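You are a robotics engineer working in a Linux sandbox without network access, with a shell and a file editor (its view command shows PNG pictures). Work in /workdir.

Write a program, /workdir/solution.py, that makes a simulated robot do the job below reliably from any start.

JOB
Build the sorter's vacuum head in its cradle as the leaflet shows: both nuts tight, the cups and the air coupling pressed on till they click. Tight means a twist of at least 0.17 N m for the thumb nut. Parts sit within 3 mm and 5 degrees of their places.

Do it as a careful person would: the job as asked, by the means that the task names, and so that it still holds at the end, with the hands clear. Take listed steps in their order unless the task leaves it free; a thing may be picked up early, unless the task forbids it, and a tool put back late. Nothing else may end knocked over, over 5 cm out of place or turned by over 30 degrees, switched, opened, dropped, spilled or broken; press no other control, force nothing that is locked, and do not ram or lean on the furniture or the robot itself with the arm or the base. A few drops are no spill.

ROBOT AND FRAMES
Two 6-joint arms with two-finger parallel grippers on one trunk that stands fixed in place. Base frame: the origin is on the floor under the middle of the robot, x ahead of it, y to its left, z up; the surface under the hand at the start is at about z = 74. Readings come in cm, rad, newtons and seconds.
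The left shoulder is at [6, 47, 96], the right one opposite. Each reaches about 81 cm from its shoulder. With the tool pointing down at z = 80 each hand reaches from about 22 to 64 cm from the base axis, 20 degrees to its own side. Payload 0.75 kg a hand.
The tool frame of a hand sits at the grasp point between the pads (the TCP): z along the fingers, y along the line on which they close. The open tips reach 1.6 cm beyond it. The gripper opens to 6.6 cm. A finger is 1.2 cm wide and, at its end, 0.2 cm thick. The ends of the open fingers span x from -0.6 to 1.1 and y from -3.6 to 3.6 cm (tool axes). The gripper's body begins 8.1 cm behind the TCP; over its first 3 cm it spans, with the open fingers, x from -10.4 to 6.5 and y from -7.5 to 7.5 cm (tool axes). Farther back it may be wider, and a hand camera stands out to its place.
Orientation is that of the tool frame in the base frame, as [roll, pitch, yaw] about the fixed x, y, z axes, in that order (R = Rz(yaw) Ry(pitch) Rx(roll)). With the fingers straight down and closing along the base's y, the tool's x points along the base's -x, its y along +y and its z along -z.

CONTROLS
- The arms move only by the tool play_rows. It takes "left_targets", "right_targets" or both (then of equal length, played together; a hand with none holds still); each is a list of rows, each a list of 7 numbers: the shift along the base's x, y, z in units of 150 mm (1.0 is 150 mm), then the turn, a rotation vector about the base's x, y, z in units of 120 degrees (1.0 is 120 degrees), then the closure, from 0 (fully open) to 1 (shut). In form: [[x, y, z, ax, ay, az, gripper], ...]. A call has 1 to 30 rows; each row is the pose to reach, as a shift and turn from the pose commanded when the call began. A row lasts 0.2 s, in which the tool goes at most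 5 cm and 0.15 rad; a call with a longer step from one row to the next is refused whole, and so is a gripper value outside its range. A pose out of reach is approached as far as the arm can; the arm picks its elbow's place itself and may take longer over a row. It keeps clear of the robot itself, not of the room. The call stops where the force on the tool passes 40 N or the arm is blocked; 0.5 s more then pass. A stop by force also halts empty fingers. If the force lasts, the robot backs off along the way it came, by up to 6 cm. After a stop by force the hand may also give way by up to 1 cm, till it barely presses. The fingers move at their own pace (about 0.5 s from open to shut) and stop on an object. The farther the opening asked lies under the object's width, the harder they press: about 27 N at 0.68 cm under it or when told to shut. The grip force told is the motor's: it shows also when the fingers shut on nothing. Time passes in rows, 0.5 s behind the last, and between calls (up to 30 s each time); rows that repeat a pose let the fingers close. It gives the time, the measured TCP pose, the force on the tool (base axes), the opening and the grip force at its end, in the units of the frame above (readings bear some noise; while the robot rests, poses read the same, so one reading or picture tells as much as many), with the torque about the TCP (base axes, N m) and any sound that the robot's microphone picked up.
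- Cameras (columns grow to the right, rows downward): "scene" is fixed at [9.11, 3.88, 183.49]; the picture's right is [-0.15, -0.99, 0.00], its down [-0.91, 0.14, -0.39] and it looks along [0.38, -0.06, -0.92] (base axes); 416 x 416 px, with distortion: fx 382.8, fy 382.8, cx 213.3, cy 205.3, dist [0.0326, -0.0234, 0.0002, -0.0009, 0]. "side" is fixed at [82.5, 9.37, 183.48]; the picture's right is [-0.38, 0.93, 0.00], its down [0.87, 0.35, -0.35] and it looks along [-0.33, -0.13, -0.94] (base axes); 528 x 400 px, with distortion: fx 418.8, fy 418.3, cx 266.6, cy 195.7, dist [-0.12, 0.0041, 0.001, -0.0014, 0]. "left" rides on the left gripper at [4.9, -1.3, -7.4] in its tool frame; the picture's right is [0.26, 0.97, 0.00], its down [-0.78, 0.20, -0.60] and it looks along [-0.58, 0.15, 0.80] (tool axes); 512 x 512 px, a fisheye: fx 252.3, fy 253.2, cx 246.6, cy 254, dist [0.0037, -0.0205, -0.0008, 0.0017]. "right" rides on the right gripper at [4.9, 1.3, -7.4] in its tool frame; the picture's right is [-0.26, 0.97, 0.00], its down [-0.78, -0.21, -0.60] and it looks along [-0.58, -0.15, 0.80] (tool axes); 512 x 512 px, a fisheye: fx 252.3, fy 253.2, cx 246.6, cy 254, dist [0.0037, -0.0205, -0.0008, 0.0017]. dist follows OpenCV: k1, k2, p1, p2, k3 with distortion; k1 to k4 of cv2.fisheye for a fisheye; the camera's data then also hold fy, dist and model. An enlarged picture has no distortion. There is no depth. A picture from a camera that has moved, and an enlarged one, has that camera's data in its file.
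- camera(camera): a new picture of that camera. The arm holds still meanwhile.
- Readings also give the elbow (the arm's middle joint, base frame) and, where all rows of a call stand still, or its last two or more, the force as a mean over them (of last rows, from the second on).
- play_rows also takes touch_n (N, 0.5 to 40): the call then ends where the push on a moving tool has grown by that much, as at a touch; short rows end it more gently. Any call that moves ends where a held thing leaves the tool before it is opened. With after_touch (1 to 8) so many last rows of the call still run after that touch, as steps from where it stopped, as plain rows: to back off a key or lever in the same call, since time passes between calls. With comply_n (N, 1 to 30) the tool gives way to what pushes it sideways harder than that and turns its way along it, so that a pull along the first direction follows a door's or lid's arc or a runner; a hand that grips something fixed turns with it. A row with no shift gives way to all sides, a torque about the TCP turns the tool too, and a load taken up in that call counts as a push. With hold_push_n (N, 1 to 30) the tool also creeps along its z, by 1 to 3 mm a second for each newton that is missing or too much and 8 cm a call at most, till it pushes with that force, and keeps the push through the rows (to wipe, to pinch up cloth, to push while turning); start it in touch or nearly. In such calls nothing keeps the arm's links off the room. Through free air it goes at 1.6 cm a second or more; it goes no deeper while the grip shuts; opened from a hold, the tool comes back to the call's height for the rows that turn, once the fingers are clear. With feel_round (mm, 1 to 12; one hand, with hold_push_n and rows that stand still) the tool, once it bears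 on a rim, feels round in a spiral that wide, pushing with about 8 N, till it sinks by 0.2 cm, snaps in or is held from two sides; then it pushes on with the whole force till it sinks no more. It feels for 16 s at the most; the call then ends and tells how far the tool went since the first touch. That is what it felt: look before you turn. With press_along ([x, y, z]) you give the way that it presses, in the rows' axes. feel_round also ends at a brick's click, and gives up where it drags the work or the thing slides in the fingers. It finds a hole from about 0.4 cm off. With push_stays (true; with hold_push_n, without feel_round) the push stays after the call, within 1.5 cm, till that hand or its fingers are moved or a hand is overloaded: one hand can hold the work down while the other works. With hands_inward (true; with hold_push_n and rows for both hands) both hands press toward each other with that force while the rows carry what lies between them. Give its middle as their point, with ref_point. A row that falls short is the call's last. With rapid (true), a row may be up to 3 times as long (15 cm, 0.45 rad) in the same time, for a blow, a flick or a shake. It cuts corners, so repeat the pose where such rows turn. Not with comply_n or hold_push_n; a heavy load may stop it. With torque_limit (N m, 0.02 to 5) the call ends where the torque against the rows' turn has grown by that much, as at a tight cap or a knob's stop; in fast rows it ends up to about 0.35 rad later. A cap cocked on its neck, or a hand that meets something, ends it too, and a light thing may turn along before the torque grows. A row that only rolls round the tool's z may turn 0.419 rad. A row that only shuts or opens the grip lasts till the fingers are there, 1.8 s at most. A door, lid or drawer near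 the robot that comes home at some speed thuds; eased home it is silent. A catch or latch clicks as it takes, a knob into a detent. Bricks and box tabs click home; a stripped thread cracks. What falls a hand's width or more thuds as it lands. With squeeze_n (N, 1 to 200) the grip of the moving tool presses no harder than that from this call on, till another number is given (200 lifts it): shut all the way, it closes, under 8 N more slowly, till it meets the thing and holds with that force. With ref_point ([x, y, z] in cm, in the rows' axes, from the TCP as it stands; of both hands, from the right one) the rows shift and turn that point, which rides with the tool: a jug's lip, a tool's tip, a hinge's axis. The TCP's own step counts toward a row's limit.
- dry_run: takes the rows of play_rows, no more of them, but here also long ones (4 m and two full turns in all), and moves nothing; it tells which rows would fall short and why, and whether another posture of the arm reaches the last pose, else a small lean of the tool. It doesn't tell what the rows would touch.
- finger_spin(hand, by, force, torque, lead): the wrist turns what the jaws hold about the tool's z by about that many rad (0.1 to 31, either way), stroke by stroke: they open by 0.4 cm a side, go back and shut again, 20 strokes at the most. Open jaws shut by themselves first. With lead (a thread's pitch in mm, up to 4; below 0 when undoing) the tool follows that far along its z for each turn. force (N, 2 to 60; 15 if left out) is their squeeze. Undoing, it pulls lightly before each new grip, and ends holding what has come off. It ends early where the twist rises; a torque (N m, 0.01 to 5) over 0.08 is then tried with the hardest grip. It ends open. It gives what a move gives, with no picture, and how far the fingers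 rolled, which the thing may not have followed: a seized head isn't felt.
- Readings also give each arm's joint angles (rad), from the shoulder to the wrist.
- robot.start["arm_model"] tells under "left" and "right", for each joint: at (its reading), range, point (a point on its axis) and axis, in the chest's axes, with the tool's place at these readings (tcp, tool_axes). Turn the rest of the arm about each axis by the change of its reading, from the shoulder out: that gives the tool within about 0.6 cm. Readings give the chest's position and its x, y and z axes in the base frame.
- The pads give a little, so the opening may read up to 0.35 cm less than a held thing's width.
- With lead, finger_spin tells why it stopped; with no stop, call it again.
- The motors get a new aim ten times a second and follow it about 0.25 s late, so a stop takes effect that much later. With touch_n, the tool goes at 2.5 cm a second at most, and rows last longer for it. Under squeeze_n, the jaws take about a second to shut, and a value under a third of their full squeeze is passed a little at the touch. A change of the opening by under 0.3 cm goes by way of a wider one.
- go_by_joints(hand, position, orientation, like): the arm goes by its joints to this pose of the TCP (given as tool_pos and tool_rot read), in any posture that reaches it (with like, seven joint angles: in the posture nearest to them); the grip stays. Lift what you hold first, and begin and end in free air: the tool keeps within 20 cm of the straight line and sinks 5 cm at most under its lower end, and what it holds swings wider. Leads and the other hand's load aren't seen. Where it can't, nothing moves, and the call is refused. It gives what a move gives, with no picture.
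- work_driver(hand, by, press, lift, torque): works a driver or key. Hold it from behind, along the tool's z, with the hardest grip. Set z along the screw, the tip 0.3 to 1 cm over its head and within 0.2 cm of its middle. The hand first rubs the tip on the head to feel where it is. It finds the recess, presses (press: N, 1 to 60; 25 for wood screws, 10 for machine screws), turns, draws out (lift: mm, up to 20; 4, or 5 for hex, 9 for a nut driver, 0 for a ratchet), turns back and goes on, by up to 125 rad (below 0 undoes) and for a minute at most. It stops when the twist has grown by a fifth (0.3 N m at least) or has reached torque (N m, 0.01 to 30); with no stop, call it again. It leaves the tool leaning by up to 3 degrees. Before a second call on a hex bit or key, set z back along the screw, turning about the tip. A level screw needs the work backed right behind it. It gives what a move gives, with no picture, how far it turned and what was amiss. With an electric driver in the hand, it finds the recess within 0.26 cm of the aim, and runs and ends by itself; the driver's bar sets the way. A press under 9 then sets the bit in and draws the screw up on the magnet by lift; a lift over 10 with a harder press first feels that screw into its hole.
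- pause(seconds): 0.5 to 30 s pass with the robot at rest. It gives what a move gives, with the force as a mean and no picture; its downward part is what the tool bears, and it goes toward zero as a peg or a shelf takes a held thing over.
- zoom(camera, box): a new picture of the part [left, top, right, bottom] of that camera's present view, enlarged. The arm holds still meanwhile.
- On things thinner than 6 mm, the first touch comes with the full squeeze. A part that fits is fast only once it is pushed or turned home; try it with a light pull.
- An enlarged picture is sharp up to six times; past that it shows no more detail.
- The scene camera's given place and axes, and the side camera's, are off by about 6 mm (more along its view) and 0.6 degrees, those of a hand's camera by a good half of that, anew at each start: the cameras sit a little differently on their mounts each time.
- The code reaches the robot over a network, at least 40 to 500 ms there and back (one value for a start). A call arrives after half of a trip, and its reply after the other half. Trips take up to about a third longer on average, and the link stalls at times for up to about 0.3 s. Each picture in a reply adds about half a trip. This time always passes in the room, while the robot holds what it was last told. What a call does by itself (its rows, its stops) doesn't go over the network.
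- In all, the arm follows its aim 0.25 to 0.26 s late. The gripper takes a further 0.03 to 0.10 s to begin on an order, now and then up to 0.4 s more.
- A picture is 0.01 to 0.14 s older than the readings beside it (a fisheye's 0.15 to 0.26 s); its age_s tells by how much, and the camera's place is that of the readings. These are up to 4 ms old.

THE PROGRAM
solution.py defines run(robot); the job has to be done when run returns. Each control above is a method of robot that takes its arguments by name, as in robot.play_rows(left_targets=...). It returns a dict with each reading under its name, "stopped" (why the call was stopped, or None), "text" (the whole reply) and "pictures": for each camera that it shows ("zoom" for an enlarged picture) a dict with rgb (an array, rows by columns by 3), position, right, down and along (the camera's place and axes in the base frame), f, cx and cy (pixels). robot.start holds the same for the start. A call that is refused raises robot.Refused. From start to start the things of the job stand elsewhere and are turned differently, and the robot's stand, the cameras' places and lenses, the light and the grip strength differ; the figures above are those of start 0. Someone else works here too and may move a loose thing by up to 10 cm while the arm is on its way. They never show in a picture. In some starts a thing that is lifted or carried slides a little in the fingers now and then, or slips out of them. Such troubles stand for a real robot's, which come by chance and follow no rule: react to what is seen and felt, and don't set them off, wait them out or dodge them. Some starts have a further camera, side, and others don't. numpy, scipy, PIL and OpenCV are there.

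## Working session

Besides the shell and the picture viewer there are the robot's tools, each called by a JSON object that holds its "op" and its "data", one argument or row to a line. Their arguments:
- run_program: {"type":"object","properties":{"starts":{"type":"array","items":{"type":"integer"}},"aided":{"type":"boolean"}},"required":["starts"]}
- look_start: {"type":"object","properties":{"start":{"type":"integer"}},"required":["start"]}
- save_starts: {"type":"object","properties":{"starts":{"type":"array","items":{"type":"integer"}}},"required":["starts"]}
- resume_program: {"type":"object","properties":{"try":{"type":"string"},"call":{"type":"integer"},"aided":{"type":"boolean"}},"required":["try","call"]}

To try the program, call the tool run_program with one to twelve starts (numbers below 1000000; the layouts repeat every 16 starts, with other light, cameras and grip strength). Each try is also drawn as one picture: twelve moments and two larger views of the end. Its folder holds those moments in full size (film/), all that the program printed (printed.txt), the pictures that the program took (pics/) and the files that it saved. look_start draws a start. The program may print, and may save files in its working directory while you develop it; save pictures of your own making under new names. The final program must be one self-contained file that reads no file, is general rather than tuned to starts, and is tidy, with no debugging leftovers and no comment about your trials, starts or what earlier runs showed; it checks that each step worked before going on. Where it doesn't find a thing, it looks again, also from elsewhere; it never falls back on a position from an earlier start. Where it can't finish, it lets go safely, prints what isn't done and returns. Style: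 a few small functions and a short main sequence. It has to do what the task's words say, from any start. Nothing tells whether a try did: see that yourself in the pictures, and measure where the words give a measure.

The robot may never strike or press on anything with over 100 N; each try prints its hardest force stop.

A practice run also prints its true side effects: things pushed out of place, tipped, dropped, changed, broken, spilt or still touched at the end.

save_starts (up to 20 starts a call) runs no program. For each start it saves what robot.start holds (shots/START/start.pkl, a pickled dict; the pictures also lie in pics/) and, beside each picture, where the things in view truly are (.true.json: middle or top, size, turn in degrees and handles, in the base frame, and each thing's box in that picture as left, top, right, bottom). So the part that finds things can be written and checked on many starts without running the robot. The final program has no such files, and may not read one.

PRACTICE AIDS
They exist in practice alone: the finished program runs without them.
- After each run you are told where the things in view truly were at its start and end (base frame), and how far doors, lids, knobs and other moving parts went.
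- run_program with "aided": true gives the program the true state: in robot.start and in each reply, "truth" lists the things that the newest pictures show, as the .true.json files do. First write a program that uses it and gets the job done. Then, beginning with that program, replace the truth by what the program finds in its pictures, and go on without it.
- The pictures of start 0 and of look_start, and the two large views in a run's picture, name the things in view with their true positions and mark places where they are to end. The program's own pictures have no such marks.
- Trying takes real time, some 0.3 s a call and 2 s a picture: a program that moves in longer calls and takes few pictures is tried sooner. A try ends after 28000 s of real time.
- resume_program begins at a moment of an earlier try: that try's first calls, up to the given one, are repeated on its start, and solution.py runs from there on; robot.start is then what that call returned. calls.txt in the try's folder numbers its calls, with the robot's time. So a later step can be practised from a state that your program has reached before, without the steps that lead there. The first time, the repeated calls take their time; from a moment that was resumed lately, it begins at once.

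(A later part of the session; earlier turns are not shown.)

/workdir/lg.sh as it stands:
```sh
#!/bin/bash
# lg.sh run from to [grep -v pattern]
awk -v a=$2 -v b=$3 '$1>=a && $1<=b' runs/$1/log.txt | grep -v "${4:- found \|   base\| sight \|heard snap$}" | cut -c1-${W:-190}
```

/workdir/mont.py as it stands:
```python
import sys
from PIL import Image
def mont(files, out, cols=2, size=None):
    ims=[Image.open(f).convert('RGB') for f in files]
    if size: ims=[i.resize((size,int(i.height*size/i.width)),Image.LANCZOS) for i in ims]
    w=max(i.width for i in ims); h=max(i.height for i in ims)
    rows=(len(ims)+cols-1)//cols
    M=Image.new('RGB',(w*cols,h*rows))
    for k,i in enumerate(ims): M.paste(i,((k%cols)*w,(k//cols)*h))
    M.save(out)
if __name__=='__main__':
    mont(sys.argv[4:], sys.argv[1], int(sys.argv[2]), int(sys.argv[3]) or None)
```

{"op": "run_program", "data": {
  "starts": [27,29,30,31,32,33,34,35,36,37,38,39]
}}

```text
start 27: the program ran to its end; ended at 1010 s after 592 calls; force stops 0; side effects: none; picture: runs/041_start27/film.png
truly, at the start (base frame, cm): manifold block middle [41.1, 28.7, 76.4], turned 134.0 degrees; brass stem middle [63.0, -23.0, 77.3], turned -90.0 degrees; brass stem middle [63.0, -27.5, 77.3], turned -90.0 degrees; brass stem middle [63.0, -32.0, 77.3], turned -90.0 degrees; brass stem middle [63.0, -36.5, 77.3], turned -90.0 degrees; keeper plate middle [63.0, 33.0, 75.8], turned -90.0 degrees; suction cup middle [68.3, -32.7, 75.3], turned -43.0 degrees; suction cup middle [42.1, 3.9, 75.3], turned 33.0 degrees; suction cup middle [40.0, -16.9, 75.3], turned -156.0 degrees; suction cup middle [56.8, -19.2, 75.3], turned -36.0 degrees; thumb nut middle [32.8, -22.2, 75.1], turned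 40.0 degrees; thumb nut middle [74.9, -36.2, 75.1], turned 114.0 degrees; air coupling middle [46.9, -8.3, 76.1], turned -12.0 degrees
truly, at the end (base frame, cm): manifold block middle [59.1, 0.0, 77.6], turned -90.0 degrees; brass stem middle [57.1, 6.9, 78.9], turned -11.0 degrees; brass stem middle [57.1, 2.3, 78.9], turned 4.0 degrees; brass stem middle [57.1, -2.3, 78.9], turned -51.0 degrees; brass stem middle [57.1, -6.9, 78.9], turned -56.0 degrees; keeper plate middle [57.1, 0.0, 78.0], turned -90.0 degrees; suction cup middle [57.1, -2.3, 81.9], turned -13.0 degrees; suction cup middle [57.1, 6.9, 81.9], turned 55.0 degrees; suction cup middle [57.1, 2.3, 81.9], turned -25.0 degrees; suction cup middle [57.1, -6.9, 81.9], turned -55.0 degrees; thumb nut middle [57.1, 11.8, 79.4], turned 26.0 degrees; thumb nut middle [57.1, -11.8, 79.4], turned 104.0 degrees; air coupling middle [61.5, 0.0, 78.8], turned 28.0 degrees
[588 t=995] The vacuum head is built.

start 29: the program ran to its end; ended at 1135 s after 601 calls; force stops 0; side effects: none; picture: runs/041_start29/film.png
truly, at the start (base frame, cm): manifold block middle [42.1, 20.3, 76.4], turned 4.0 degrees; brass stem middle [63.0, -23.0, 77.3], turned -90.0 degrees; brass stem middle [63.0, -27.5, 77.3], turned -90.0 degrees; brass stem middle [63.0, -32.0, 77.3], turned -90.0 degrees; brass stem middle [63.0, -36.5, 77.3], turned -90.0 degrees; keeper plate middle [63.0, 33.0, 75.8], turned -90.0 degrees; suction cup middle [40.0, -21.7, 75.3], turned -165.0 degrees; suction cup middle [58.6, -45.2, 75.3], turned 58.0 degrees; suction cup middle [38.4, -47.8, 75.3], turned -23.0 degrees; suction cup middle [49.0, -46.2, 75.3], turned -165.0 degrees; thumb nut middle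 [55.8, -35.1, 75.1], turned -23.0 degrees; thumb nut middle [50.7, -37.1, 75.1], turned -31.0 degrees; air coupling middle [47.7, -12.1, 76.1], turned -100.0 degrees
truly, at the end (base frame, cm): manifold block middle [59.1, 0.1, 77.6], turned -90.0 degrees; brass stem middle [57.1, 7.0, 78.9], turned -11.0 degrees; brass stem middle [57.1, 2.4, 78.9], turned 6.0 degrees; brass stem middle [57.1, -2.2, 78.9], turned -53.0 degrees; brass stem middle [57.1, -6.8, 78.9], turned -56.0 degrees; keeper plate middle [57.0, 0.1, 78.0], turned -90.0 degrees; suction cup middle [57.1, 7.0, 81.9], turned -25.0 degrees; suction cup middle [57.1, -2.2, 81.9], turned 58.0 degrees; suction cup middle [57.1, -6.8, 81.9], turned -145.0 degrees; suction cup middle [57.1, 2.4, 81.9], turned 5.0 degrees; thumb nut middle [57.1, -11.7, 79.4], turned -44.0 degrees; thumb nut middle [57.0, 11.9, 79.4], turned -15.0 degrees; air coupling middle [61.5, 0.1, 78.8], turned -12.0 degrees
[597 t=1120] The vacuum head is built.

start 30: the program ran to its end; ended at 990 s after 585 calls; force stops 0; side effects: none; picture: runs/041_start30/film.png
truly, at the start (base frame, cm): manifold block middle [39.6, 22.7, 76.4], turned -136.0 degrees; brass stem middle [63.0, -23.0, 77.3], turned -90.0 degrees; brass stem middle [63.0, -27.5, 77.3], turned -90.0 degrees; brass stem middle [63.0, -32.0, 77.3], turned -90.0 degrees; brass stem middle [63.0, -36.5, 77.3], turned -90.0 degrees; keeper plate middle [63.0, 33.0, 75.8], turned -90.0 degrees; suction cup middle [45.7, -48.5, 75.3], turned 15.0 degrees; suction cup middle [65.0, -13.7, 75.3], turned -78.0 degrees; suction cup middle [40.6, 6.9, 75.3], turned -76.0 degrees; suction cup middle [36.9, -39.2, 75.3], turned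 80.0 degrees; thumb nut middle [47.3, -11.5, 75.1], turned -161.0 degrees; thumb nut middle [45.3, -38.1, 75.1], turned -73.0 degrees; air coupling middle [38.5, -11.2, 76.1], turned 47.0 degrees
truly, at the end (base frame, cm): manifold block middle [59.0, -0.1, 77.6], turned -90.0 degrees; brass stem middle [56.9, 2.2, 78.9], turned -32.0 degrees; brass stem middle [57.0, -2.4, 78.9], turned -56.0 degrees; brass stem middle [57.0, -7.0, 78.9], turned -63.0 degrees; brass stem middle [56.9, 6.8, 78.9], turned -124.0 degrees; keeper plate middle [56.9, -0.1, 78.0], turned -90.0 degrees; suction cup middle [56.9, 2.2, 81.9], turned 166.0 degrees; suction cup middle [57.0, -7.0, 81.9], turned -47.0 degrees; suction cup middle [56.9, 6.8, 81.9], turned -67.0 degrees; suction cup middle [57.0, -2.4, 81.9], turned -14.0 degrees; thumb nut middle [56.9, 11.7, 79.4], turned -71.0 degrees; thumb nut middle [57.0, -11.9, 79.4], turned -84.0 degrees; air coupling middle [61.4, -0.1, 78.8], turned -83.0 degrees
[582 t=976] The vacuum head is built.

start 31: the program ran to its end; ended at 1021 s after 600 calls; force stops 0; side effects: none; picture: runs/041_start31/film.png
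truly, at the start (base frame, cm): manifold block middle [37.8, 20.3, 76.4], turned 78.0 degrees; brass stem middle [63.0, -23.0, 77.3], turned -90.0 degrees; brass stem middle [63.0, -27.5, 77.3], turned -90.0 degrees; brass stem middle [63.0, -32.0, 77.3], turned -90.0 degrees; brass stem middle [63.0, -36.5, 77.3], turned -90.0 degrees; keeper plate middle [63.0, 33.0, 75.8], turned -90.0 degrees; suction cup middle [74.2, -36.8, 75.3], turned -5.0 degrees; suction cup middle [48.9, -8.3, 75.3], turned -128.0 degrees; suction cup middle [65.1, -10.8, 75.3], turned -42.0 degrees; suction cup middle [34.8, -18.7, 75.3], turned 26.0 degrees; thumb nut middle [44.7, -41.1, 75.1], turned -114.0 degrees; thumb nut middle [48.9, 8.6, 75.1], turned -87.0 degrees; air coupling middle [48.3, -30.7, 76.1], turned 37.0 degrees
truly, at the end (base frame, cm): manifold block middle [59.1, 0.1, 77.6], turned -90.0 degrees; brass stem middle [57.1, 2.4, 78.9], turned -41.0 degrees; brass stem middle [57.1, -6.8, 78.9], turned -65.0 degrees; brass stem middle [57.1, -2.2, 78.9], turned -63.0 degrees; brass stem middle [57.1, 7.0, 78.9], turned -123.0 degrees; keeper plate middle [57.1, 0.1, 78.0], turned -90.0 degrees; suction cup middle [57.1, 2.4, 81.9], turned 13.0 degrees; suction cup middle [57.1, 7.0, 81.9], turned -118.0 degrees; suction cup middle [57.1, -6.8, 81.9], turned 19.0 degrees; suction cup middle [57.1, -2.2, 81.9], turned -134.0 degrees; thumb nut middle [57.1, -11.7, 79.4], turned -148.0 degrees; thumb nut middle [57.1, 11.9, 79.4], turned -106.0 degrees; air coupling middle [61.5, 0.1, 78.8], turned -73.0 degrees
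[597 t=1007] The vacuum head is built.

start 32: the program ran to its end; ended at 1125 s after 613 calls; force stops 0; side effects: none; picture: runs/041_start32/film.png
truly, at the start (base frame, cm): manifold block middle [41.1, 28.8, 76.4], turned -159.0 degrees; brass stem middle [63.0, -23.0, 77.3], turned -90.0 degrees; brass stem middle [63.0, -27.5, 77.3], turned -90.0 degrees; brass stem middle [63.0, -32.0, 77.3], turned -90.0 degrees; brass stem middle [63.0, -36.5, 77.3], turned -90.0 degrees; keeper plate middle [63.0, 33.0, 75.8], turned -90.0 degrees; suction cup middle [48.9, -31.8, 75.3], turned -180.0 degrees; suction cup middle [42.6, -8.8, 75.3], turned -57.0 degrees; suction cup middle [68.4, -46.1, 75.3], turned 12.0 degrees; suction cup middle [57.4, -23.7, 75.3], turned 107.0 degrees; thumb nut middle [72.1, -34.2, 75.1], turned 6.0 degrees; thumb nut middle [50.8, 10.0, 75.1], turned 170.0 degrees; air coupling middle [43.0, -30.0, 76.1], turned 42.0 degrees
truly, at the end (base frame, cm): manifold block middle [59.1, 0.1, 77.6], turned -90.0 degrees; brass stem middle [57.1, 6.9, 78.9], turned -10.0 degrees; brass stem middle [57.1, 2.4, 78.9], turned -34.0 degrees; brass stem middle [57.1, -2.2, 78.9], turned -57.0 degrees; brass stem middle [57.1, -6.8, 78.9], turned -57.0 degrees; keeper plate middle [57.0, 0.0, 78.0], turned -90.0 degrees; suction cup middle [57.1, -6.8, 81.9], turned 40.0 degrees; suction cup middle [57.1, 6.9, 81.9], turned -37.0 degrees; suction cup middle [57.1, 2.4, 81.9], turned 83.0 degrees; suction cup middle [57.1, -2.2, 81.9], turned 146.0 degrees; thumb nut middle [57.1, -11.7, 79.4], turned -3.0 degrees; thumb nut middle [57.1, 11.9, 79.4], turned 92.0 degrees; air coupling middle [61.5, 0.1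, 78.8], turned -176.0 degrees
[609 t=1110] The vacuum head is built.

start 33: the program ran to its end; ended at 1138 s after 625 calls; force stops 0; side effects: none; picture: runs/041_start33/film.png
truly, at the start (base frame, cm): manifold block middle [38.5, 10.1, 76.4], turned -155.0 degrees; brass stem middle [63.0, -23.0, 77.3], turned -90.0 degrees; brass stem middle [63.0, -27.5, 77.3], turned -90.0 degrees; brass stem middle [63.0, -32.0, 77.3], turned -90.0 degrees; brass stem middle [63.0, -36.5, 77.3], turned -90.0 degrees; keeper plate middle [63.0, 33.0, 75.8], turned -90.0 degrees; suction cup middle [67.9, -15.8, 75.3], turned -117.0 degrees; suction cup middle [48.8, -10.1, 75.3], turned -94.0 degrees; suction cup middle [60.0, -47.9, 75.3], turned -33.0 degrees; suction cup middle [72.5, -28.1, 75.3], turned -12.0 degrees; thumb nut middle [41.8, -21.5, 75.1], turned -39.0 degrees; thumb nut middle [42.4, -10.4, 75.1], turned -20.0 degrees; air coupling middle [31.7, -29.0, 76.1], turned 118.0 degrees
truly, at the end (base frame, cm): manifold block middle [59.1, 0.0, 77.6], turned -90.0 degrees; brass stem middle [57.1, -6.9, 78.9], turned -79.0 degrees; brass stem middle [57.1, -2.3, 78.9], turned -64.0 degrees; brass stem middle [57.1, 2.3, 78.9], turned -128.0 degrees; brass stem middle [57.1, 6.9, 78.9], turned -128.0 degrees; keeper plate middle [57.0, 0.0, 78.0], turned -90.0 degrees; suction cup middle [57.1, 2.3, 81.9], turned -107.0 degrees; suction cup middle [57.1, 6.9, 81.9], turned -65.0 degrees; suction cup middle [57.1, -6.9, 81.9], turned -5.0 degrees; suction cup middle [57.1, -2.3, 81.9], turned 8.0 degrees; thumb nut middle [57.1, -11.8, 79.4], turned 71.0 degrees; thumb nut middle [57.1, 11.8, 79.4], turned -104.0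 degrees; air coupling middle [61.5, 0.0, 78.8], turned -52.0 degrees
[356 t=653] the right arm did not get there: stopped in row 2 (right hand): the held thing left the tool; the commanded pose is now the measured one; trying again
[622 t=1123] The vacuum head is built.

start 34: the program ran to its end; ended at 1236 s after 651 calls; force stops 0; side effects: none; picture: runs/041_start34/film.png
truly, at the start (base frame, cm): manifold block middle [47.0, 9.8, 76.4], turned -110.0 degrees; brass stem middle [63.0, -23.0, 77.3], turned -90.0 degrees; brass stem middle [63.0, -27.5, 77.3], turned -90.0 degrees; brass stem middle [63.0, -32.0, 77.3], turned -90.0 degrees; brass stem middle [63.0, -36.5, 77.3], turned -90.0 degrees; keeper plate middle [63.0, 33.0, 75.8], turned -90.0 degrees; suction cup middle [38.0, -9.0, 75.3], turned -85.0 degrees; suction cup middle [44.8, -44.5, 75.3], turned -17.0 degrees; suction cup middle [38.9, -26.4, 75.3], turned 99.0 degrees; suction cup middle [42.4, -18.0, 75.3], turned 173.0 degrees; thumb nut middle [55.2, -45.4, 75.1], turned 47.0 degrees; thumb nut middle [56.3, -19.9, 75.1], turned -180.0 degrees; air coupling middle [56.2, -25.2, 76.1], turned 108.0 degrees
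truly, at the end (base frame, cm): manifold block middle [59.1, 0.0, 77.6], turned -90.0 degrees; brass stem middle [57.1, 6.9, 78.9], turned -3.0 degrees; brass stem middle [57.1, 2.3, 78.9], turned -37.0 degrees; brass stem middle [57.1, -2.3, 78.9], turned -48.0 degrees; brass stem middle [57.1, -6.9, 78.9], turned -72.0 degrees; keeper plate middle [57.0, 0.0, 78.0], turned -90.0 degrees; suction cup middle [57.1, 6.9, 81.9], turned -90.0 degrees; suction cup middle [57.1, -6.9, 81.9], turned -152.0 degrees; suction cup middle [57.1, -2.3, 81.9], turned -120.0 degrees; suction cup middle [57.1, 2.3, 81.9], turned -45.0 degrees; thumb nut middle [57.1, 11.8, 79.4], turned -69.0 degrees; thumb nut middle [57.1, -11.8, 79.4], turned -5.0 degrees; air coupling middle [61.5, 0.0, 78.8], turned -151.0 degrees
[519 t=977] the cup is not where it was; trying again
[647 t=1220] The vacuum head is built.

start 35: the program ran to its end; ended at 1075 s after 646 calls; force stops 0; side effects: none; picture: runs/041_start35/film.png
truly, at the start (base frame, cm): manifold block middle [42.4, 31.0, 76.4], turned -66.0 degrees; brass stem middle [63.0, -23.0, 77.3], turned -90.0 degrees; brass stem middle [63.0, -27.5, 77.3], turned -90.0 degrees; brass stem middle [63.0, -32.0, 77.3], turned -90.0 degrees; brass stem middle [63.0, -36.5, 77.3], turned -90.0 degrees; keeper plate middle [63.0, 33.0, 75.8], turned -90.0 degrees; suction cup middle [42.3, -5.2, 75.3], turned 123.0 degrees; suction cup middle [69.0, -16.0, 75.3], turned -117.0 degrees; suction cup middle [51.1, -1.8, 75.3], turned -162.0 degrees; suction cup middle [55.3, -42.4, 75.3], turned 101.0 degrees; thumb nut middle [55.6, -31.5, 75.1], turned -156.0 degrees; thumb nut middle [44.5, -42.0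, 75.1], turned -74.0 degrees; air coupling middle [63.6, -49.9, 76.1], turned 63.0 degrees
truly, at the end (base frame, cm): manifold block middle [59.1, 0.1, 77.6], turned -90.0 degrees; brass stem middle [57.1, 2.4, 78.9], turned -35.0 degrees; brass stem middle [57.1, -2.2, 78.9], turned -57.0 degrees; brass stem middle [57.1, -6.8, 78.9], turned -57.0 degrees; brass stem middle [57.1, 6.9, 78.9], turned -136.0 degrees; keeper plate middle [57.0, 0.0, 78.0], turned -90.0 degrees; suction cup middle [57.1, 6.9, 81.9], turned 143.0 degrees; suction cup middle [57.1, 2.4, 81.9], turned -107.0 degrees; suction cup middle [57.1, -6.8, 81.9], turned -115.0 degrees; suction cup middle [57.1, -2.2, 81.9], turned 10.0 degrees; thumb nut middle [57.1, 11.9, 79.4], turned -126.0 degrees; thumb nut middle [57.1, -11.7, 79.4], turned -113.0 degrees; air coupling middle [61.5, 0.1, 78.8], turned -176.0 degrees
[98 t=168] the stem is not where it was; trying again
[127 t=209] the stem is not where it was; trying again
[642 t=1061] The vacuum head is built.

start 36: the program ran to its end; ended at 1138 s after 642 calls; force stops 0; side effects: none; picture: runs/041_start36/film.png
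truly, at the start (base frame, cm): manifold block middle [44.0, 20.1, 76.4], turned -160.0 degrees; brass stem middle [63.0, -23.0, 77.3], turned -90.0 degrees; brass stem middle [63.0, -27.5, 77.3], turned -90.0 degrees; brass stem middle [63.0, -32.0, 77.3], turned -90.0 degrees; brass stem middle [63.0, -36.5, 77.3], turned -90.0 degrees; keeper plate middle [63.0, 33.0, 75.8], turned -90.0 degrees; suction cup middle [46.5, -1.4, 75.3], turned -42.0 degrees; suction cup middle [51.8, -7.1, 75.3], turned 40.0 degrees; suction cup middle [44.5, -40.3, 75.3], turned 83.0 degrees; suction cup middle [42.0, -12.6, 75.3], turned -170.0 degrees; thumb nut middle [51.8, -35.8, 75.1], turned 129.0 degrees; thumb nut middle [37.7, -28.7, 75.1], turned -159.0 degrees; air coupling middle [56.0, -30.8, 76.1], turned 78.0 degrees
truly, at the end (base frame, cm): manifold block middle [59.0, 0.0, 77.6], turned -90.0 degrees; brass stem middle [57.0, 6.9, 78.9], turned -3.0 degrees; brass stem middle [57.0, 2.3, 78.9], turned -38.0 degrees; brass stem middle [57.0, -2.3, 78.9], turned -53.0 degrees; brass stem middle [57.0, -6.9, 78.9], turned -57.0 degrees; keeper plate middle [57.0, 0.0, 78.0], turned -90.0 degrees; suction cup middle [57.0, 6.9, 81.9], turned -33.0 degrees; suction cup middle [57.0, -6.9, 81.9], turned 89.0 degrees; suction cup middle [57.0, 2.3, 81.9], turned -98.0 degrees; suction cup middle [57.0, -2.3, 81.9], turned 71.0 degrees; thumb nut middle [57.0, 11.8, 79.4], turned -124.0 degrees; thumb nut middle [57.1, -11.8, 79.4], turned 105.0 degrees; air coupling middle [61.4, 0.0, 78.8], turned -162.0 degrees
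[541 t=962] the cup is not where it was; trying again
[638 t=1123] The vacuum head is built.

start 37: the program ran to its end; ended at 1275 s after 620 calls; force stops 0; side effects: none; picture: runs/041_start37/film.png
truly, at the start (base frame, cm): manifold block middle [41.5, 30.0, 76.4], turned 61.0 degrees; brass stem middle [63.0, -23.0, 77.3], turned -90.0 degrees; brass stem middle [63.0, -27.5, 77.3], turned -90.0 degrees; brass stem middle [63.0, -32.0, 77.3], turned -90.0 degrees; brass stem middle [63.0, -36.5, 77.3], turned -90.0 degrees; keeper plate middle [63.0, 33.0, 75.8], turned -90.0 degrees; suction cup middle [48.1, -19.4, 75.3], turned -18.0 degrees; suction cup middle [41.7, -45.2, 75.3], turned -107.0 degrees; suction cup middle [40.8, -10.7, 75.3], turned 96.0 degrees; suction cup middle [49.7, -33.8, 75.3], turned -75.0 degrees; thumb nut middle [46.1, -39.9, 75.1], turned -41.0 degrees; thumb nut middle [46.1, -13.0, 75.1], turned 159.0 degrees; air coupling middle [55.4, -43.4, 76.1], turned 148.0 degrees
truly, at the end (base frame, cm): manifold block middle [59.1, 0.1, 77.6], turned -90.0 degrees; brass stem middle [57.1, 7.0, 78.9], turned 1.0 degrees; brass stem middle [57.1, 2.4, 78.9], turned -36.0 degrees; brass stem middle [57.1, -2.2, 78.9], turned -56.0 degrees; brass stem middle [57.1, -6.8, 78.9], turned -55.0 degrees; keeper plate middle [57.0, 0.0, 78.0], turned -90.0 degrees; suction cup middle [57.1, -2.2, 81.9], turned 102.0 degrees; suction cup middle [57.1, 2.4, 81.9], turned 133.0 degrees; suction cup middle [57.1, 7.0, 81.9], turned 117.0 degrees; suction cup middle [57.1, -6.8, 81.9], turned 141.0 degrees; thumb nut middle [57.1, -11.7, 79.4], turned -37.0 degrees; thumb nut middle [57.1, 11.9, 79.4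], turned 62.0 degrees; air coupling middle [61.5, 0.1, 78.8], turned 69.0 degrees
[616 t=1257] The vacuum head is built.

start 38: the program ran to its end; ended at 1203 s after 608 calls; force stops 0; side effects: none; picture: runs/041_start38/film.png
truly, at the start (base frame, cm): manifold block middle [42.4, 18.1, 76.4], turned 73.0 degrees; brass stem middle [63.0, -23.0, 77.3], turned -90.0 degrees; brass stem middle [63.0, -27.5, 77.3], turned -90.0 degrees; brass stem middle [63.0, -32.0, 77.3], turned -90.0 degrees; brass stem middle [63.0, -36.5, 77.3], turned -90.0 degrees; keeper plate middle [63.0, 33.0, 75.8], turned -90.0 degrees; suction cup middle [50.1, -23.0, 75.3], turned -25.0 degrees; suction cup middle [50.4, -10.0, 75.3], turned -132.0 degrees; suction cup middle [72.6, -27.3, 75.3], turned -110.0 degrees; suction cup middle [33.2, -24.7, 75.3], turned -83.0 degrees; thumb nut middle [69.8, -18.6, 75.1], turned -6.0 degrees; thumb nut middle [54.6, -42.3, 75.1], turned 77.0 degrees; air coupling middle [64.5, -47.0, 74.9], turned -176.0 degrees
truly, at the end (base frame, cm): manifold block middle [59.1, 0.0, 77.6], turned -90.0 degrees; brass stem middle [57.1, -6.9, 78.9], turned -79.0 degrees; brass stem middle [57.1, -2.3, 78.9], turned -72.0 degrees; brass stem middle [57.1, 2.3, 78.9], turned -127.0 degrees; brass stem middle [57.1, 6.8, 78.9], turned -124.0 degrees; keeper plate middle [57.1, 0.0, 78.0], turned -90.0 degrees; suction cup middle [57.1, 6.8, 81.9], turned -105.0 degrees; suction cup middle [57.1, -2.3, 81.9], turned -104.0 degrees; suction cup middle [57.1, 2.3, 81.9], turned -82.0 degrees; suction cup middle [57.1, -6.9, 81.9], turned 156.0 degrees; thumb nut middle [57.1, -11.8, 79.4], turned -172.0 degrees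; thumb nut middle [57.1, 11.8, 79.4], turned 117.0 degrees; air coupling middle [61.5, 0.0, 78.8], turned 22.0 degrees
[604 t=1187] The vacuum head is built.

start 39: the program ran to its end; ended at 1332 s after 682 calls; force stops 0; side effects: none; picture: runs/041_start39/film.png
truly, at the start (base frame, cm): manifold block middle [43.3, 42.9, 76.4], turned -40.0 degrees; brass stem middle [63.0, -23.0, 77.3], turned -90.0 degrees; brass stem middle [63.0, -27.5, 77.3], turned -90.0 degrees; brass stem middle [63.0, -32.0, 77.3], turned -90.0 degrees; brass stem middle [63.0, -36.5, 77.3], turned -90.0 degrees; keeper plate middle [63.0, 33.0, 75.8], turned -90.0 degrees; suction cup middle [54.6, -35.4, 75.3], turned 134.0 degrees; suction cup middle [68.2, -16.5, 75.3], turned -124.0 degrees; suction cup middle [39.1, -40.0, 75.3], turned 170.0 degrees; suction cup middle [52.0, -1.0, 75.3], turned 102.0 degrees; thumb nut middle [50.6, -6.4, 75.1], turned 89.0 degrees; thumb nut middle [49.9, -27.8, 75.1], turned 2.0 degrees; air coupling middle [48.1, -23.1, 76.1], turned 44.0 degrees
truly, at the end (base frame, cm): manifold block middle [59.1, 0.0, 77.6], turned -90.0 degrees; brass stem middle [57.1, 6.9, 78.9], turned -7.0 degrees; brass stem middle [57.1, 2.3, 78.9], turned -34.0 degrees; brass stem middle [57.1, -6.9, 78.9], turned -56.0 degrees; brass stem middle [57.1, -2.3, 78.9], turned -34.0 degrees; keeper plate middle [57.1, -0.1, 78.0], turned -90.0 degrees; suction cup middle [57.1, 6.9, 81.9], turned -96.0 degrees; suction cup middle [57.1, 2.3, 81.9], turned -112.0 degrees; suction cup middle [57.1, -2.3, 81.9], turned -40.0 degrees; suction cup middle [57.1, -6.9, 81.9], turned 134.0 degrees; thumb nut middle [57.1, 11.8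, 79.4], turned 74.0 degrees; thumb nut middle [57.1, -11.8, 79.4], turned -34.0 degrees; air coupling middle [61.5, 0.0, 78.8], turned 174.0 degrees
[185 t=364] the stem is not where it was; trying again
[216 t=418] the stem is not where it was; trying again
[247 t=472] the stem is not where it was; trying again
[679 t=1316] The vacuum head is built.
```

```bash
cd /workdir; echo 33; W=200 ./lg.sh 041_start33 335 400 '   base\| sight \|heard snap$'; echo 35; ./lg.sh 041_start35 40 160 '   base\| sight \|heard snap$\|found [cnk]'; echo 39; ./lg.sh 041_start39 160 300 '   base\| sight \|heard snap$\|found [cnk]'
```

```text
33
 337  625 firm [0.19 0.23 0.26 0.24 0.26 0.31 0.34 0.33 0.45 0.49 0.48]
 344  631 seated nut 0.86 [0.01 0.02 -0.05 | 0.3 -0.0 0.0]
 344  631 == done nut real 1139
 344  631 route nut [ 41.3 -21.4  74. ] right tilt 15 [ 35.  29. 112.   3.  24.  -7.] -> [ 56.75 -11.34  78.85] [35. 55. 50.  1. 61. -6.] True 1.8
 348  642 inspect nut [0.39 0.28 -0.09 | -0.5 0.3 0.0] 1.02^ 0.96^ 0.43U 0.42U 0.41U
 352  648 down r [-0.02 0.01 -0.00 | 0.0 -0.1 0.1] F [0 1 2] w 3.9 
 353  650 shut r [-0.10 0.06 -0.12 | 0.3 0.2 0.2] F [-2 -1  2] w 2.36 
 356  653 !! the right arm did not get there: stopped in row 2 (right hand): the held thing left the tool; the commanded pose is now the measured one; trying again
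 366  675 seated nut 0.16 [-0.07 0.20 0.36 | -1.1 1.6 0.0]
 387  688 found cup [ 72.1 -27.9  74. ] 0.93 up 1.0 yaw 0
 387  688 found cup [ 59.9 -47.5  74. ] 0.95 up 1.0 yaw 0
 387  688 found cup [48.4 -9.7 74. ] 0.96 up 1.0 yaw 0
 387  688 found cup [ 67.9 -15.3  74. ] 0.94 up 1.0 yaw 0
 387  688 found nut [ 32.6 -17.3  74. ] 0.79 up 1.0 yaw 0
 387  688 route nut [ 32.6 -17.3  74. ] right tilt 15 [ 44.  25. 119.  22.  25. -55.] -> [ 56.75 -11.34  78.85] [35. 55. 50.  1. 61. -6.] True 1.9
 389  700 inspect nut [0.10 -1.22 1.05 | -59.7 77.1 57.7] 0.86L 0.62^ 0.60^ 0.60^ 0.57L
 389  700 route nut [ 32.7  -18.52  75.05] right tilt 42 [ 55.  58.  66. -14.  96. -17.] -> [ 56.75 -11.34  78.85] [  21.   61.   50.   54.   69. -100.] True 2.6
 391  705 inspect nut [-0.04 -0.10 -0.04 | 0.2 -0.0 0.2] 0.61L 0.60L 0.59L 0.58L 0.58L
 395  711 down r [0.09 0.04 -0.01 | 0.3 -0.3 0.2] F [-3 -6  3] w 3.9 
 396  712 shut r [0.11 0.05 -0.02 | 0.1 -0.4 -0.1] F [-2 -4  3] w 2.22 
35
  47   68 furnish leaflet [74.7  -2.78 74.  ] 0.82
  47   68 found block [41.   30.25 74.  ] 0.88 up 1.0 yaw -66
  47   68 found stem [ 63.6 -37.5  74.4] 0.63 up 1.0 yaw 0
  47   68 furnish rack [ 63.35 -33.    74.  ] 0.76
  47   68 found stem [ 63.3 -23.9  74.4] 0.64 up 1.0 yaw 0
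  47   68 found stem [ 63.3 -28.4  74.4] 0.62 up 1.0 yaw 0
  47   68 found stem [ 63.6 -33.5  74.4] 0.57 up 1.0 yaw 0
  47   68 == done setup real 99
  47   68 route block [41.   30.25 74.  ] left tilt 40 [ -4.  27. 134. -95.  35. -30.] -> [57.19 -0.5  75.8 ] [ -32.   68.   39.  -40.   52. -101.] True 4.6
  49   79 inspect block [0.11 -0.22 -0.09 | -0.1 0.1 -0.1] 1.04^
  53   84 down l [0.17 -0.04 -0.02 | 0.1 -0.7 -0.2] F [-5  2  7] w 4.96 
  54   85 shut l [0.21 -0.04 -0.05 | -0.0 -0.8 -0.1] F [-2  1  5] w 3.58 
  59   95 line_up 0.74 [-0.06 -0.04 -0.05 | 0.1 0.4 -0.7]
  61   98 near l [-0.11 -0.02 -0.08 | -0.1 0.1 0.1] F [-15  -3  -1] w 3.58 
  63  101 pressed l [0.07 0.19 -0.11 | -0.5 -0.4 -0.1] F [-12  -3  -3] w 3.58 
  69  106 seated block 0.95 [-0.12 -0.08 0.02 | -0.0 -0.1 -0.0]
  69  106 == done block real 149
  69  106 route coupling [ 64.1 -51.1  74. ] right tilt 45 [ 11.  62.  53. -48.  73. 109.] -> [61.53 -0.42 76.62] [40. 63. 46. -0. 26. -0.] True 3.0
  74  122 inspect coupling [-0.86 0.70 -0.28 | 0.8 0.3 0.0] 0.93^ 0.26L 0.24L 0.22L 0.22L
  78  126 down r [0.05 -0.01 -0.05 | -0.2 0.0 0.2] F [-10  -2   3] w 3.2 
  79  128 shut r [0.28 0.07 -0.11 | 0.0 -0.6 0.4] F [-1  0  2] w 1.66 
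  85  142 line_up 0.87 [0.13 0.04 0.17 | 1.1 -1.2 0.0]
  87  145 near r [-0.05 -0.00 -0.04 | -0.3 0.3 -0.2] F [-16   0   2] w 1.66 
  89  152 pressed r [0.39 -0.12 -0.06 | 0.2 -2.3 -0.6] F [-14   0  -2] w 1.66 went: [0.08, -0.13, -1.1] / heard: snap / stopped in row 3 (right): SANK
  95  156 seated coupling 0.90 [-0.01 -0.03 -0.08 | -0.5 0.2 -0.0]
  95  156 == done coupling real 207
  95  156 route stem [ 63.6 -37.5  74.4] right tilt 50 [  -6.   59.   59.   55.   70. -111.] -> [57.21  6.53 75.97] [ 45.  66.  43.  10.  22. -12.] True 3.1
  98  168 inspect stem [-0.49 0.75 0.01 | 0.4 0.8 -0.0] 0.37^ 0.28^ 0.26^
  98  168 !! the stem is not where it was; trying again
 104  185 seated stem 0.13 [0.00 -0.15 0.10 | -6.7 0.2 0.0]
 125  198 found stem [ 64.  -37.5  74.4] 0.63 up 1.0 yaw 0
 125  198 found stem [ 63.3 -23.9  74.4] 0.65 up 1.0 yaw 0
 125  198 found stem [ 63.3 -28.4  74.4] 0.62 up 1.0 yaw 0
 125  198 found stem [ 63.6 -33.5  74.4] 0.57 up 1.0 yaw 0
 125  198 route stem [ 64.  -37.5  74.4] right tilt 50 [  -6.   60.   57.   54.   70. -110.] -> [57.21  6.53 75.97] [ 45.  66.  43.  10.  22. -12.] True 3.1
 127  209 inspect stem [-0.08 0.45 0.02 | -0.2 -0.4 -0.0] 0.27^ 0.26^ 0.25^
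 127  209 !! the stem is not where it was; trying again
 133  226 seated stem 0.13 [0.03 -0.12 0.10 | -5.5 -1.2 0.0]
 154  238 found stem [ 63.5 -37.6  74.4] 0.63 up 1.0 yaw 0
 154  238 found stem [ 63.3 -23.9  74.4] 0.64 up 1.0 yaw 0
 154  238 found stem [ 63.6 -28.9  74.4] 0.59 up 1.0 yaw 0
 154  238 found stem [ 63.6 -33.6  74.4] 0.56 up 1.0 yaw 0
 154  238 route stem [ 63.5 -37.6  74.4] right tilt 50 [  -7.   59.   60.   55.   70. -111.] -> [57.21  6.53 75.97] [ 45.  66.  43.  10.  22. -12.] True 3.1
 156  249 inspect stem [-0.36 0.77 0.08 | 0.2 -0.7 -0.0] 1.01^
 160  253 down r [0.38 -0.06 0.44 | -0.3 -1.2 -0.2] F [ 2 -1  2] w 2.11 
39
 162  317 inspect stem [-0.33 0.85 0.18 | -0.1 -1.1 -0.0] 1.06^ 0.98^ 0.48L 0.46L 0.46L
 166  324 down r [-0.14 0.04 -0.18 | 0.0 0.5 0.0] F [-3  0  2] w 2.13 
 167  325 shut r [-0.10 0.03 -0.19 | -0.0 0.3 -0.0] F [0 0 3] w 0.68 
 172  337 line_up 0.89 [0.07 0.10 -0.19 | -0.2 1.0 -0.0]
 174  341 near r [-0.11 -0.09 -0.05 | -0.2 -0.0 0.0] F [-12   0   2] w 0.68 
 176  345 pressed r [0.21 -0.01 -0.01 | -0.2 -1.1 0.1] F [1 0 0] w 0.68 
 182  350 seated stem 0.93 [-0.03 0.01 0.01 | -0.1 0.1 -0.0]
 182  350 == done stem real 422
 182  350 route stem [ 70.24 -30.37  74.69] right tilt 13 [14. 64. 44.  0. 60. -1.] -> [ 38.37 -30.34  74.69] [ 35.  35. 102. -10.  53. 147.] False 5.8
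 185  364 inspect stem [-6.21 -1.34 0.01 | 0.2 -0.2 167.8] 0.23L 0.23L 0.16L 0.12L 0.12L
 185  364 !! the stem is not where it was; trying again
 192  384 seated stem 0.22 [-0.07 -0.10 0.11 | -4.0 2.7 0.0]
 213  398 found stem [ 70.24 -30.37  74.69] 0.51 up -0.1 yaw 15
 213  398 route stem [ 70.24 -30.37  74.69] right tilt 13 [14. 64. 44.  0. 60. -1.] -> [ 38.37 -30.34  74.69] [ 35.  35. 102. -10.  53. 147.] False 5.8
 216  418 inspect stem [-6.21 -1.43 0.01 | 0.2 -0.0 165.9] 0.23L 0.22L 0.13L 0.11L 0.10L
 216  418 !! the stem is not where it was; trying again
 223  437 seated stem 0.21 [-0.07 -0.10 0.10 | -4.2 3.2 -0.0]
 244  451 found stem [ 70.24 -30.37  74.69] 0.51 up -0.1 yaw 15
 244  451 route stem [ 70.24 -30.37  74.69] right tilt 13 [14. 64. 44.  0. 60. -1.] -> [ 38.37 -30.34  74.69] [ 35.  35. 102. -10.  53. 147.] False 5.8
 247  472 inspect stem [-6.40 -1.38 -0.01 | 0.3 -0.1 166.3] 0.24L 0.24L 0.12L 0.12L 0.11L
 247  472 !! the stem is not where it was; trying again
 254  492 seated stem 0.21 [-0.07 -0.11 0.10 | -4.4 3.2 -0.0]
 275  506 found stem [ 70.24 -30.37  74.69] 0.51 up -0.1 yaw 15
 293  550 found stem [ 62.9 -32.   74.4] 0.57 up 1.0 yaw 0
 293  550 route stem [ 62.9 -32.   74.4] right tilt 25 [16. 44. 79. -4. 33.  9.] -> [56.74 -6.71 75.97] [38. 54. 55.  1. 46. -2.] True 2.0
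 295  564 inspect stem [0.07 0.28 0.24 | 0.2 -1.0 -0.0] 1.04^ 0.97^ 0.40L 0.39L 0.39L
 299  570 down r [0.04 -0.08 0.07 | -0.3 -0.1 0.2] F [ 1 -1  3] w 2.16 
 300  571 shut r [0.05 -0.07 -0.01 | -0.2 -0.1 0.1] F [-1  0  4] w 0.68 
```

```bash
cd /workdir && ./lg.sh 041_start39 0 50 '   base\| sight \|heard snap$'; echo; ./lg.sh 041_start34 510 570 '   base\| sight \|heard snap$'; echo;  ./lg.sh 041_start36 535 585 '   base\| sight \|heard snap$'; grep 'found cup' runs/041_start3[46]/log.txt | head -30; python mont.py /tmp/m.png 3 512 runs/041_start35/o0098_inspect.jpg runs/041_start35/o0127_inspect.jpg runs/041_start35/o0156_inspect.jpg runs/041_start39/o0185_inspect.jpg runs/041_start34/o0519_inspect.jpg runs/041_start36/o0541_inspect.jpg
```

```text
  29   76 cradle [56.84  0.22 74.  ] [array([-0.66,  1.72,  0.  ]), array([-1.16, -1.28,  0.  ])] [array([-1. ,  0.2, -0. ,  3.8,  0.4,  0.2]), array([ 0.8,  0.3, -0.4, -1.5,  0.1,  0.7])]
  47   76 furnish leaflet [74.09 10.42 74.  ] 0.80
  47   76 found keeper [63.  33.  75.6] 0.91 up 1.0 yaw 90
  47   76 found block [42.5 42.  74. ] 0.80 up 1.0 yaw -39
  47   76 found coupling [ 47.1 -24.   74. ] 0.73 up 1.0 yaw 0
  47   76 found stem [ 63.3 -23.3  74.4] 0.60 up 1.0 yaw 0
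  47   76 furnish rack [ 62.3 -32.8  74. ] 0.79
  47   76 found stem [ 70.24 -30.37  74.69] 0.51 up -0.1 yaw 15
  47   76 found stem [ 63.3 -37.1  74.4] 0.61 up 1.0 yaw 0
  47   76 found stem [ 63.4 -28.   74.4] 0.58 up 1.0 yaw 0
  47   76 found cup [52.  -0.6 74. ] 0.94 up 1.0 yaw 0
  47   76 found cup [ 68.  -16.3  74. ] 0.92 up 1.0 yaw 0
  47   76 found cup [ 38.7 -39.8  74. ] 0.91 up 1.0 yaw 0
  47   76 found cup [ 53.9 -36.2  74. ] 0.88 up 1.0 yaw 0
  47   76 found nut [ 49.  -28.7  74. ] 0.89 up 1.0 yaw 0
  47   76 found nut [50.5 -6.  74. ] 0.88 up 1.0 yaw 0
  47   76 == done setup real 113
  47   76 route block [42.5 42.  74. ] left tilt 0 [ -8.  26. 116.  -0.  39.  31.] -> [33.  6. 74.] [-57.  42.  83.  -0.  55.  93.] False 6.1
  49   93 inspect block [-0.68 -0.40 -0.09 | -0.4 0.5 -1.5] 1.00^

 513  963 seated nut 0.69 [-0.03 0.02 -0.06 | -0.5 0.4 -0.0]
 513  963 == done nut real 1662
 513  963 route cup [37.9 -9.4 74. ] left tilt 25 [-61.  58.  55.   0.  42.  -1.] -> [57.04  6.75 80.54] [-38.  53.  52.  -1.  50.   3.] True 2.0
 517  975 inspect cup [2.51 -0.87 -0.05 | -0.2 -0.1 0.0] 0.93^ 0.27L 0.27L 0.25L 0.18^
 517  975 route cup [ 40.41 -10.27  73.95] left tilt 30 [-59.  60.  53.  -1.  36.   2.] -> [57.04  6.75 80.54] [-38.  49.  61.  -2.  40.   3.] True 2.0
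 519  977 inspect cup [-0.13 0.30 -0.01 | -0.0 -0.0 0.0] 0.06^ 0.06^ 0.06^
 519  977 !! the cup is not where it was; trying again
 526  998 seated cup 0.09 [0.00 -0.14 -0.15 | 0.4 -1.5 -0.0]
 547 1011 found cup [ 39.  -26.7  74. ] 0.93 up 1.0 yaw 0
 547 1011 found cup [ 42.4 -18.3  74. ] 0.94 up 1.0 yaw 0
 547 1011 found cup [ 45.6 -12.9  74. ] 0.94 up 1.0 yaw 0
 547 1011 found cup [ 45.  -44.6  74. ] 0.92 up 1.0 yaw 0
 547 1011 route cup [ 45.6 -12.9  74. ] left tilt 45 [-56.  65.  48.  -8.  21.  11.] -> [57.04  6.75 80.54] [-32.  46.  74. -48.  26.  65.] True 2.7
 550 1030 inspect cup [0.07 0.19 -0.07 | -0.2 -0.1 0.0] 1.04^ 0.98^ 0.41L 0.39L 0.38L
 554 1036 down l [0.21 -0.02 0.03 | -0.1 -0.1 0.1] F [-7  9  3] w 4.29 
 555 1037 shut l [0.26 -0.10 0.10 | -0.3 -0.1 0.1] F [-6  6  3] w 2.55 
 561 1049 line_up 0.83 [-0.14 0.08 -0.02 | 1.3 -1.8 0.0]
 563 1054 near l [-0.13 -0.02 0.12 | -0.1 -0.0 0.2] F [-7 -1  3] w 2.53 
 565 1058 pressed l [0.36 -0.16 -0.12 | -0.9 -1.3 0.6] F [ 0  1 -2] w 2.53 went: [0.18, -0.24, -0.12] / heard: snap / stopped in row 3 (left): SANK

 537  950 seated cup 0.83 [0.01 0.01 0.01 | 0.5 -0.1 0.0]
 537  950 == done cup real 1676
 537  950 route cup [ 44.  -40.3  74. ] right tilt 40 [ 7. 54. 72.  5. 95.  6.] -> [56.98  2.38 80.54] [ 40.  60.  45.  20.  39. 149.] True 2.6
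 541  962 inspect cup [-0.04 0.04 0.00 | -0.0 -0.0 -0.0] 0.06^ 0.06^ 0.06^
 541  962 !! the cup is not where it was; trying again
 546  978 seated cup 0.12 [0.12 -0.03 1.63 | -3.1 1.7 -0.0]
 566  989 found cup [51.6 -7.1 74. ] 0.93 up 1.0 yaw 0
 566  989 found cup [ 41.7 -12.5  74. ] 0.94 up 1.0 yaw 0
 566  989 found cup [ 50.2 -41.1  74. ] 0.93 up 1.0 yaw 0
 566  989 route cup [ 50.2 -41.1  74. ] right tilt 45 [ 18.  63.  54. -23. 103. 151.] -> [56.98  2.38 80.54] [ 43.  56.  54.  12.  26. -16.] True 2.6
 568 1000 inspect cup [0.43 0.17 0.08 | -0.2 -0.1 -0.0] 1.00^ 0.94^ 0.43L 0.43L 0.43L
 572 1005 down r [0.14 0.03 0.20 | 0.6 -0.7 -0.1] F [1 1 3] w 4.3 
 573 1006 shut r [0.10 0.03 0.09 | 0.4 -0.5 -0.1] F [ 0 -1  1] w 2.64 
 579 1022 line_up 0.86 [-0.12 0.03 0.01 | -0.3 0.3 -0.0]
 581 1026 near r [-0.09 -0.13 -0.05 | -0.2 0.0 0.1] F [-10  -1   2] w 2.64 
 583 1030 pressed r [0.52 0.06 -0.00 | 0.2 -2.1 0.1] F [-7  0 -1] w 2.64 went: [0.18, 0.33, -0.12] / heard: snap / stopped in row 3 (right): SANK
runs/041_start34/log.txt:  46   74 found cup [ 39.  -26.7  74. ] 0.93 up 1.0 yaw 0
runs/041_start34/log.txt:  46   74 found cup [ 42.4 -18.3  74. ] 0.94 up 1.0 yaw 0
runs/041_start34/log.txt:  46   74 found cup [ 45.  -44.6  74. ] 0.92 up 1.0 yaw 0
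runs/041_start34/log.txt:  46   74 found cup [37.9 -9.4 74. ] 0.94 up 1.0 yaw 0
runs/041_start34/log.txt: 547 1011 found cup [ 39.  -26.7  74. ] 0.93 up 1.0 yaw 0
runs/041_start34/log.txt: 547 1011 found cup [ 42.4 -18.3  74. ] 0.94 up 1.0 yaw 0
runs/041_start34/log.txt: 547 1011 found cup [ 45.6 -12.9  74. ] 0.94 up 1.0 yaw 0
runs/041_start34/log.txt: 547 1011 found cup [ 45.  -44.6  74. ] 0.92 up 1.0 yaw 0
runs/041_start36/log.txt:  46   70 found cup [51.6 -7.1 74. ] 0.94 up 1.0 yaw 0
runs/041_start36/log.txt:  46   70 found cup [46.3 -1.3 74. ] 0.94 up 1.0 yaw 0
runs/041_start36/log.txt:  46   70 found cup [ 41.7 -12.5  74. ] 0.94 up 1.0 yaw 0
runs/041_start36/log.txt:  46   70 found cup [ 44.  -40.3  74. ] 0.93 up 1.0 yaw 0
runs/041_start36/log.txt: 566  989 found cup [51.6 -7.1 74. ] 0.93 up 1.0 yaw 0
runs/041_start36/log.txt: 566  989 found cup [ 41.7 -12.5  74. ] 0.94 up 1.0 yaw 0
runs/041_start36/log.txt: 566  989 found cup [ 50.2 -41.1  74. ] 0.93 up 1.0 yaw 0
```

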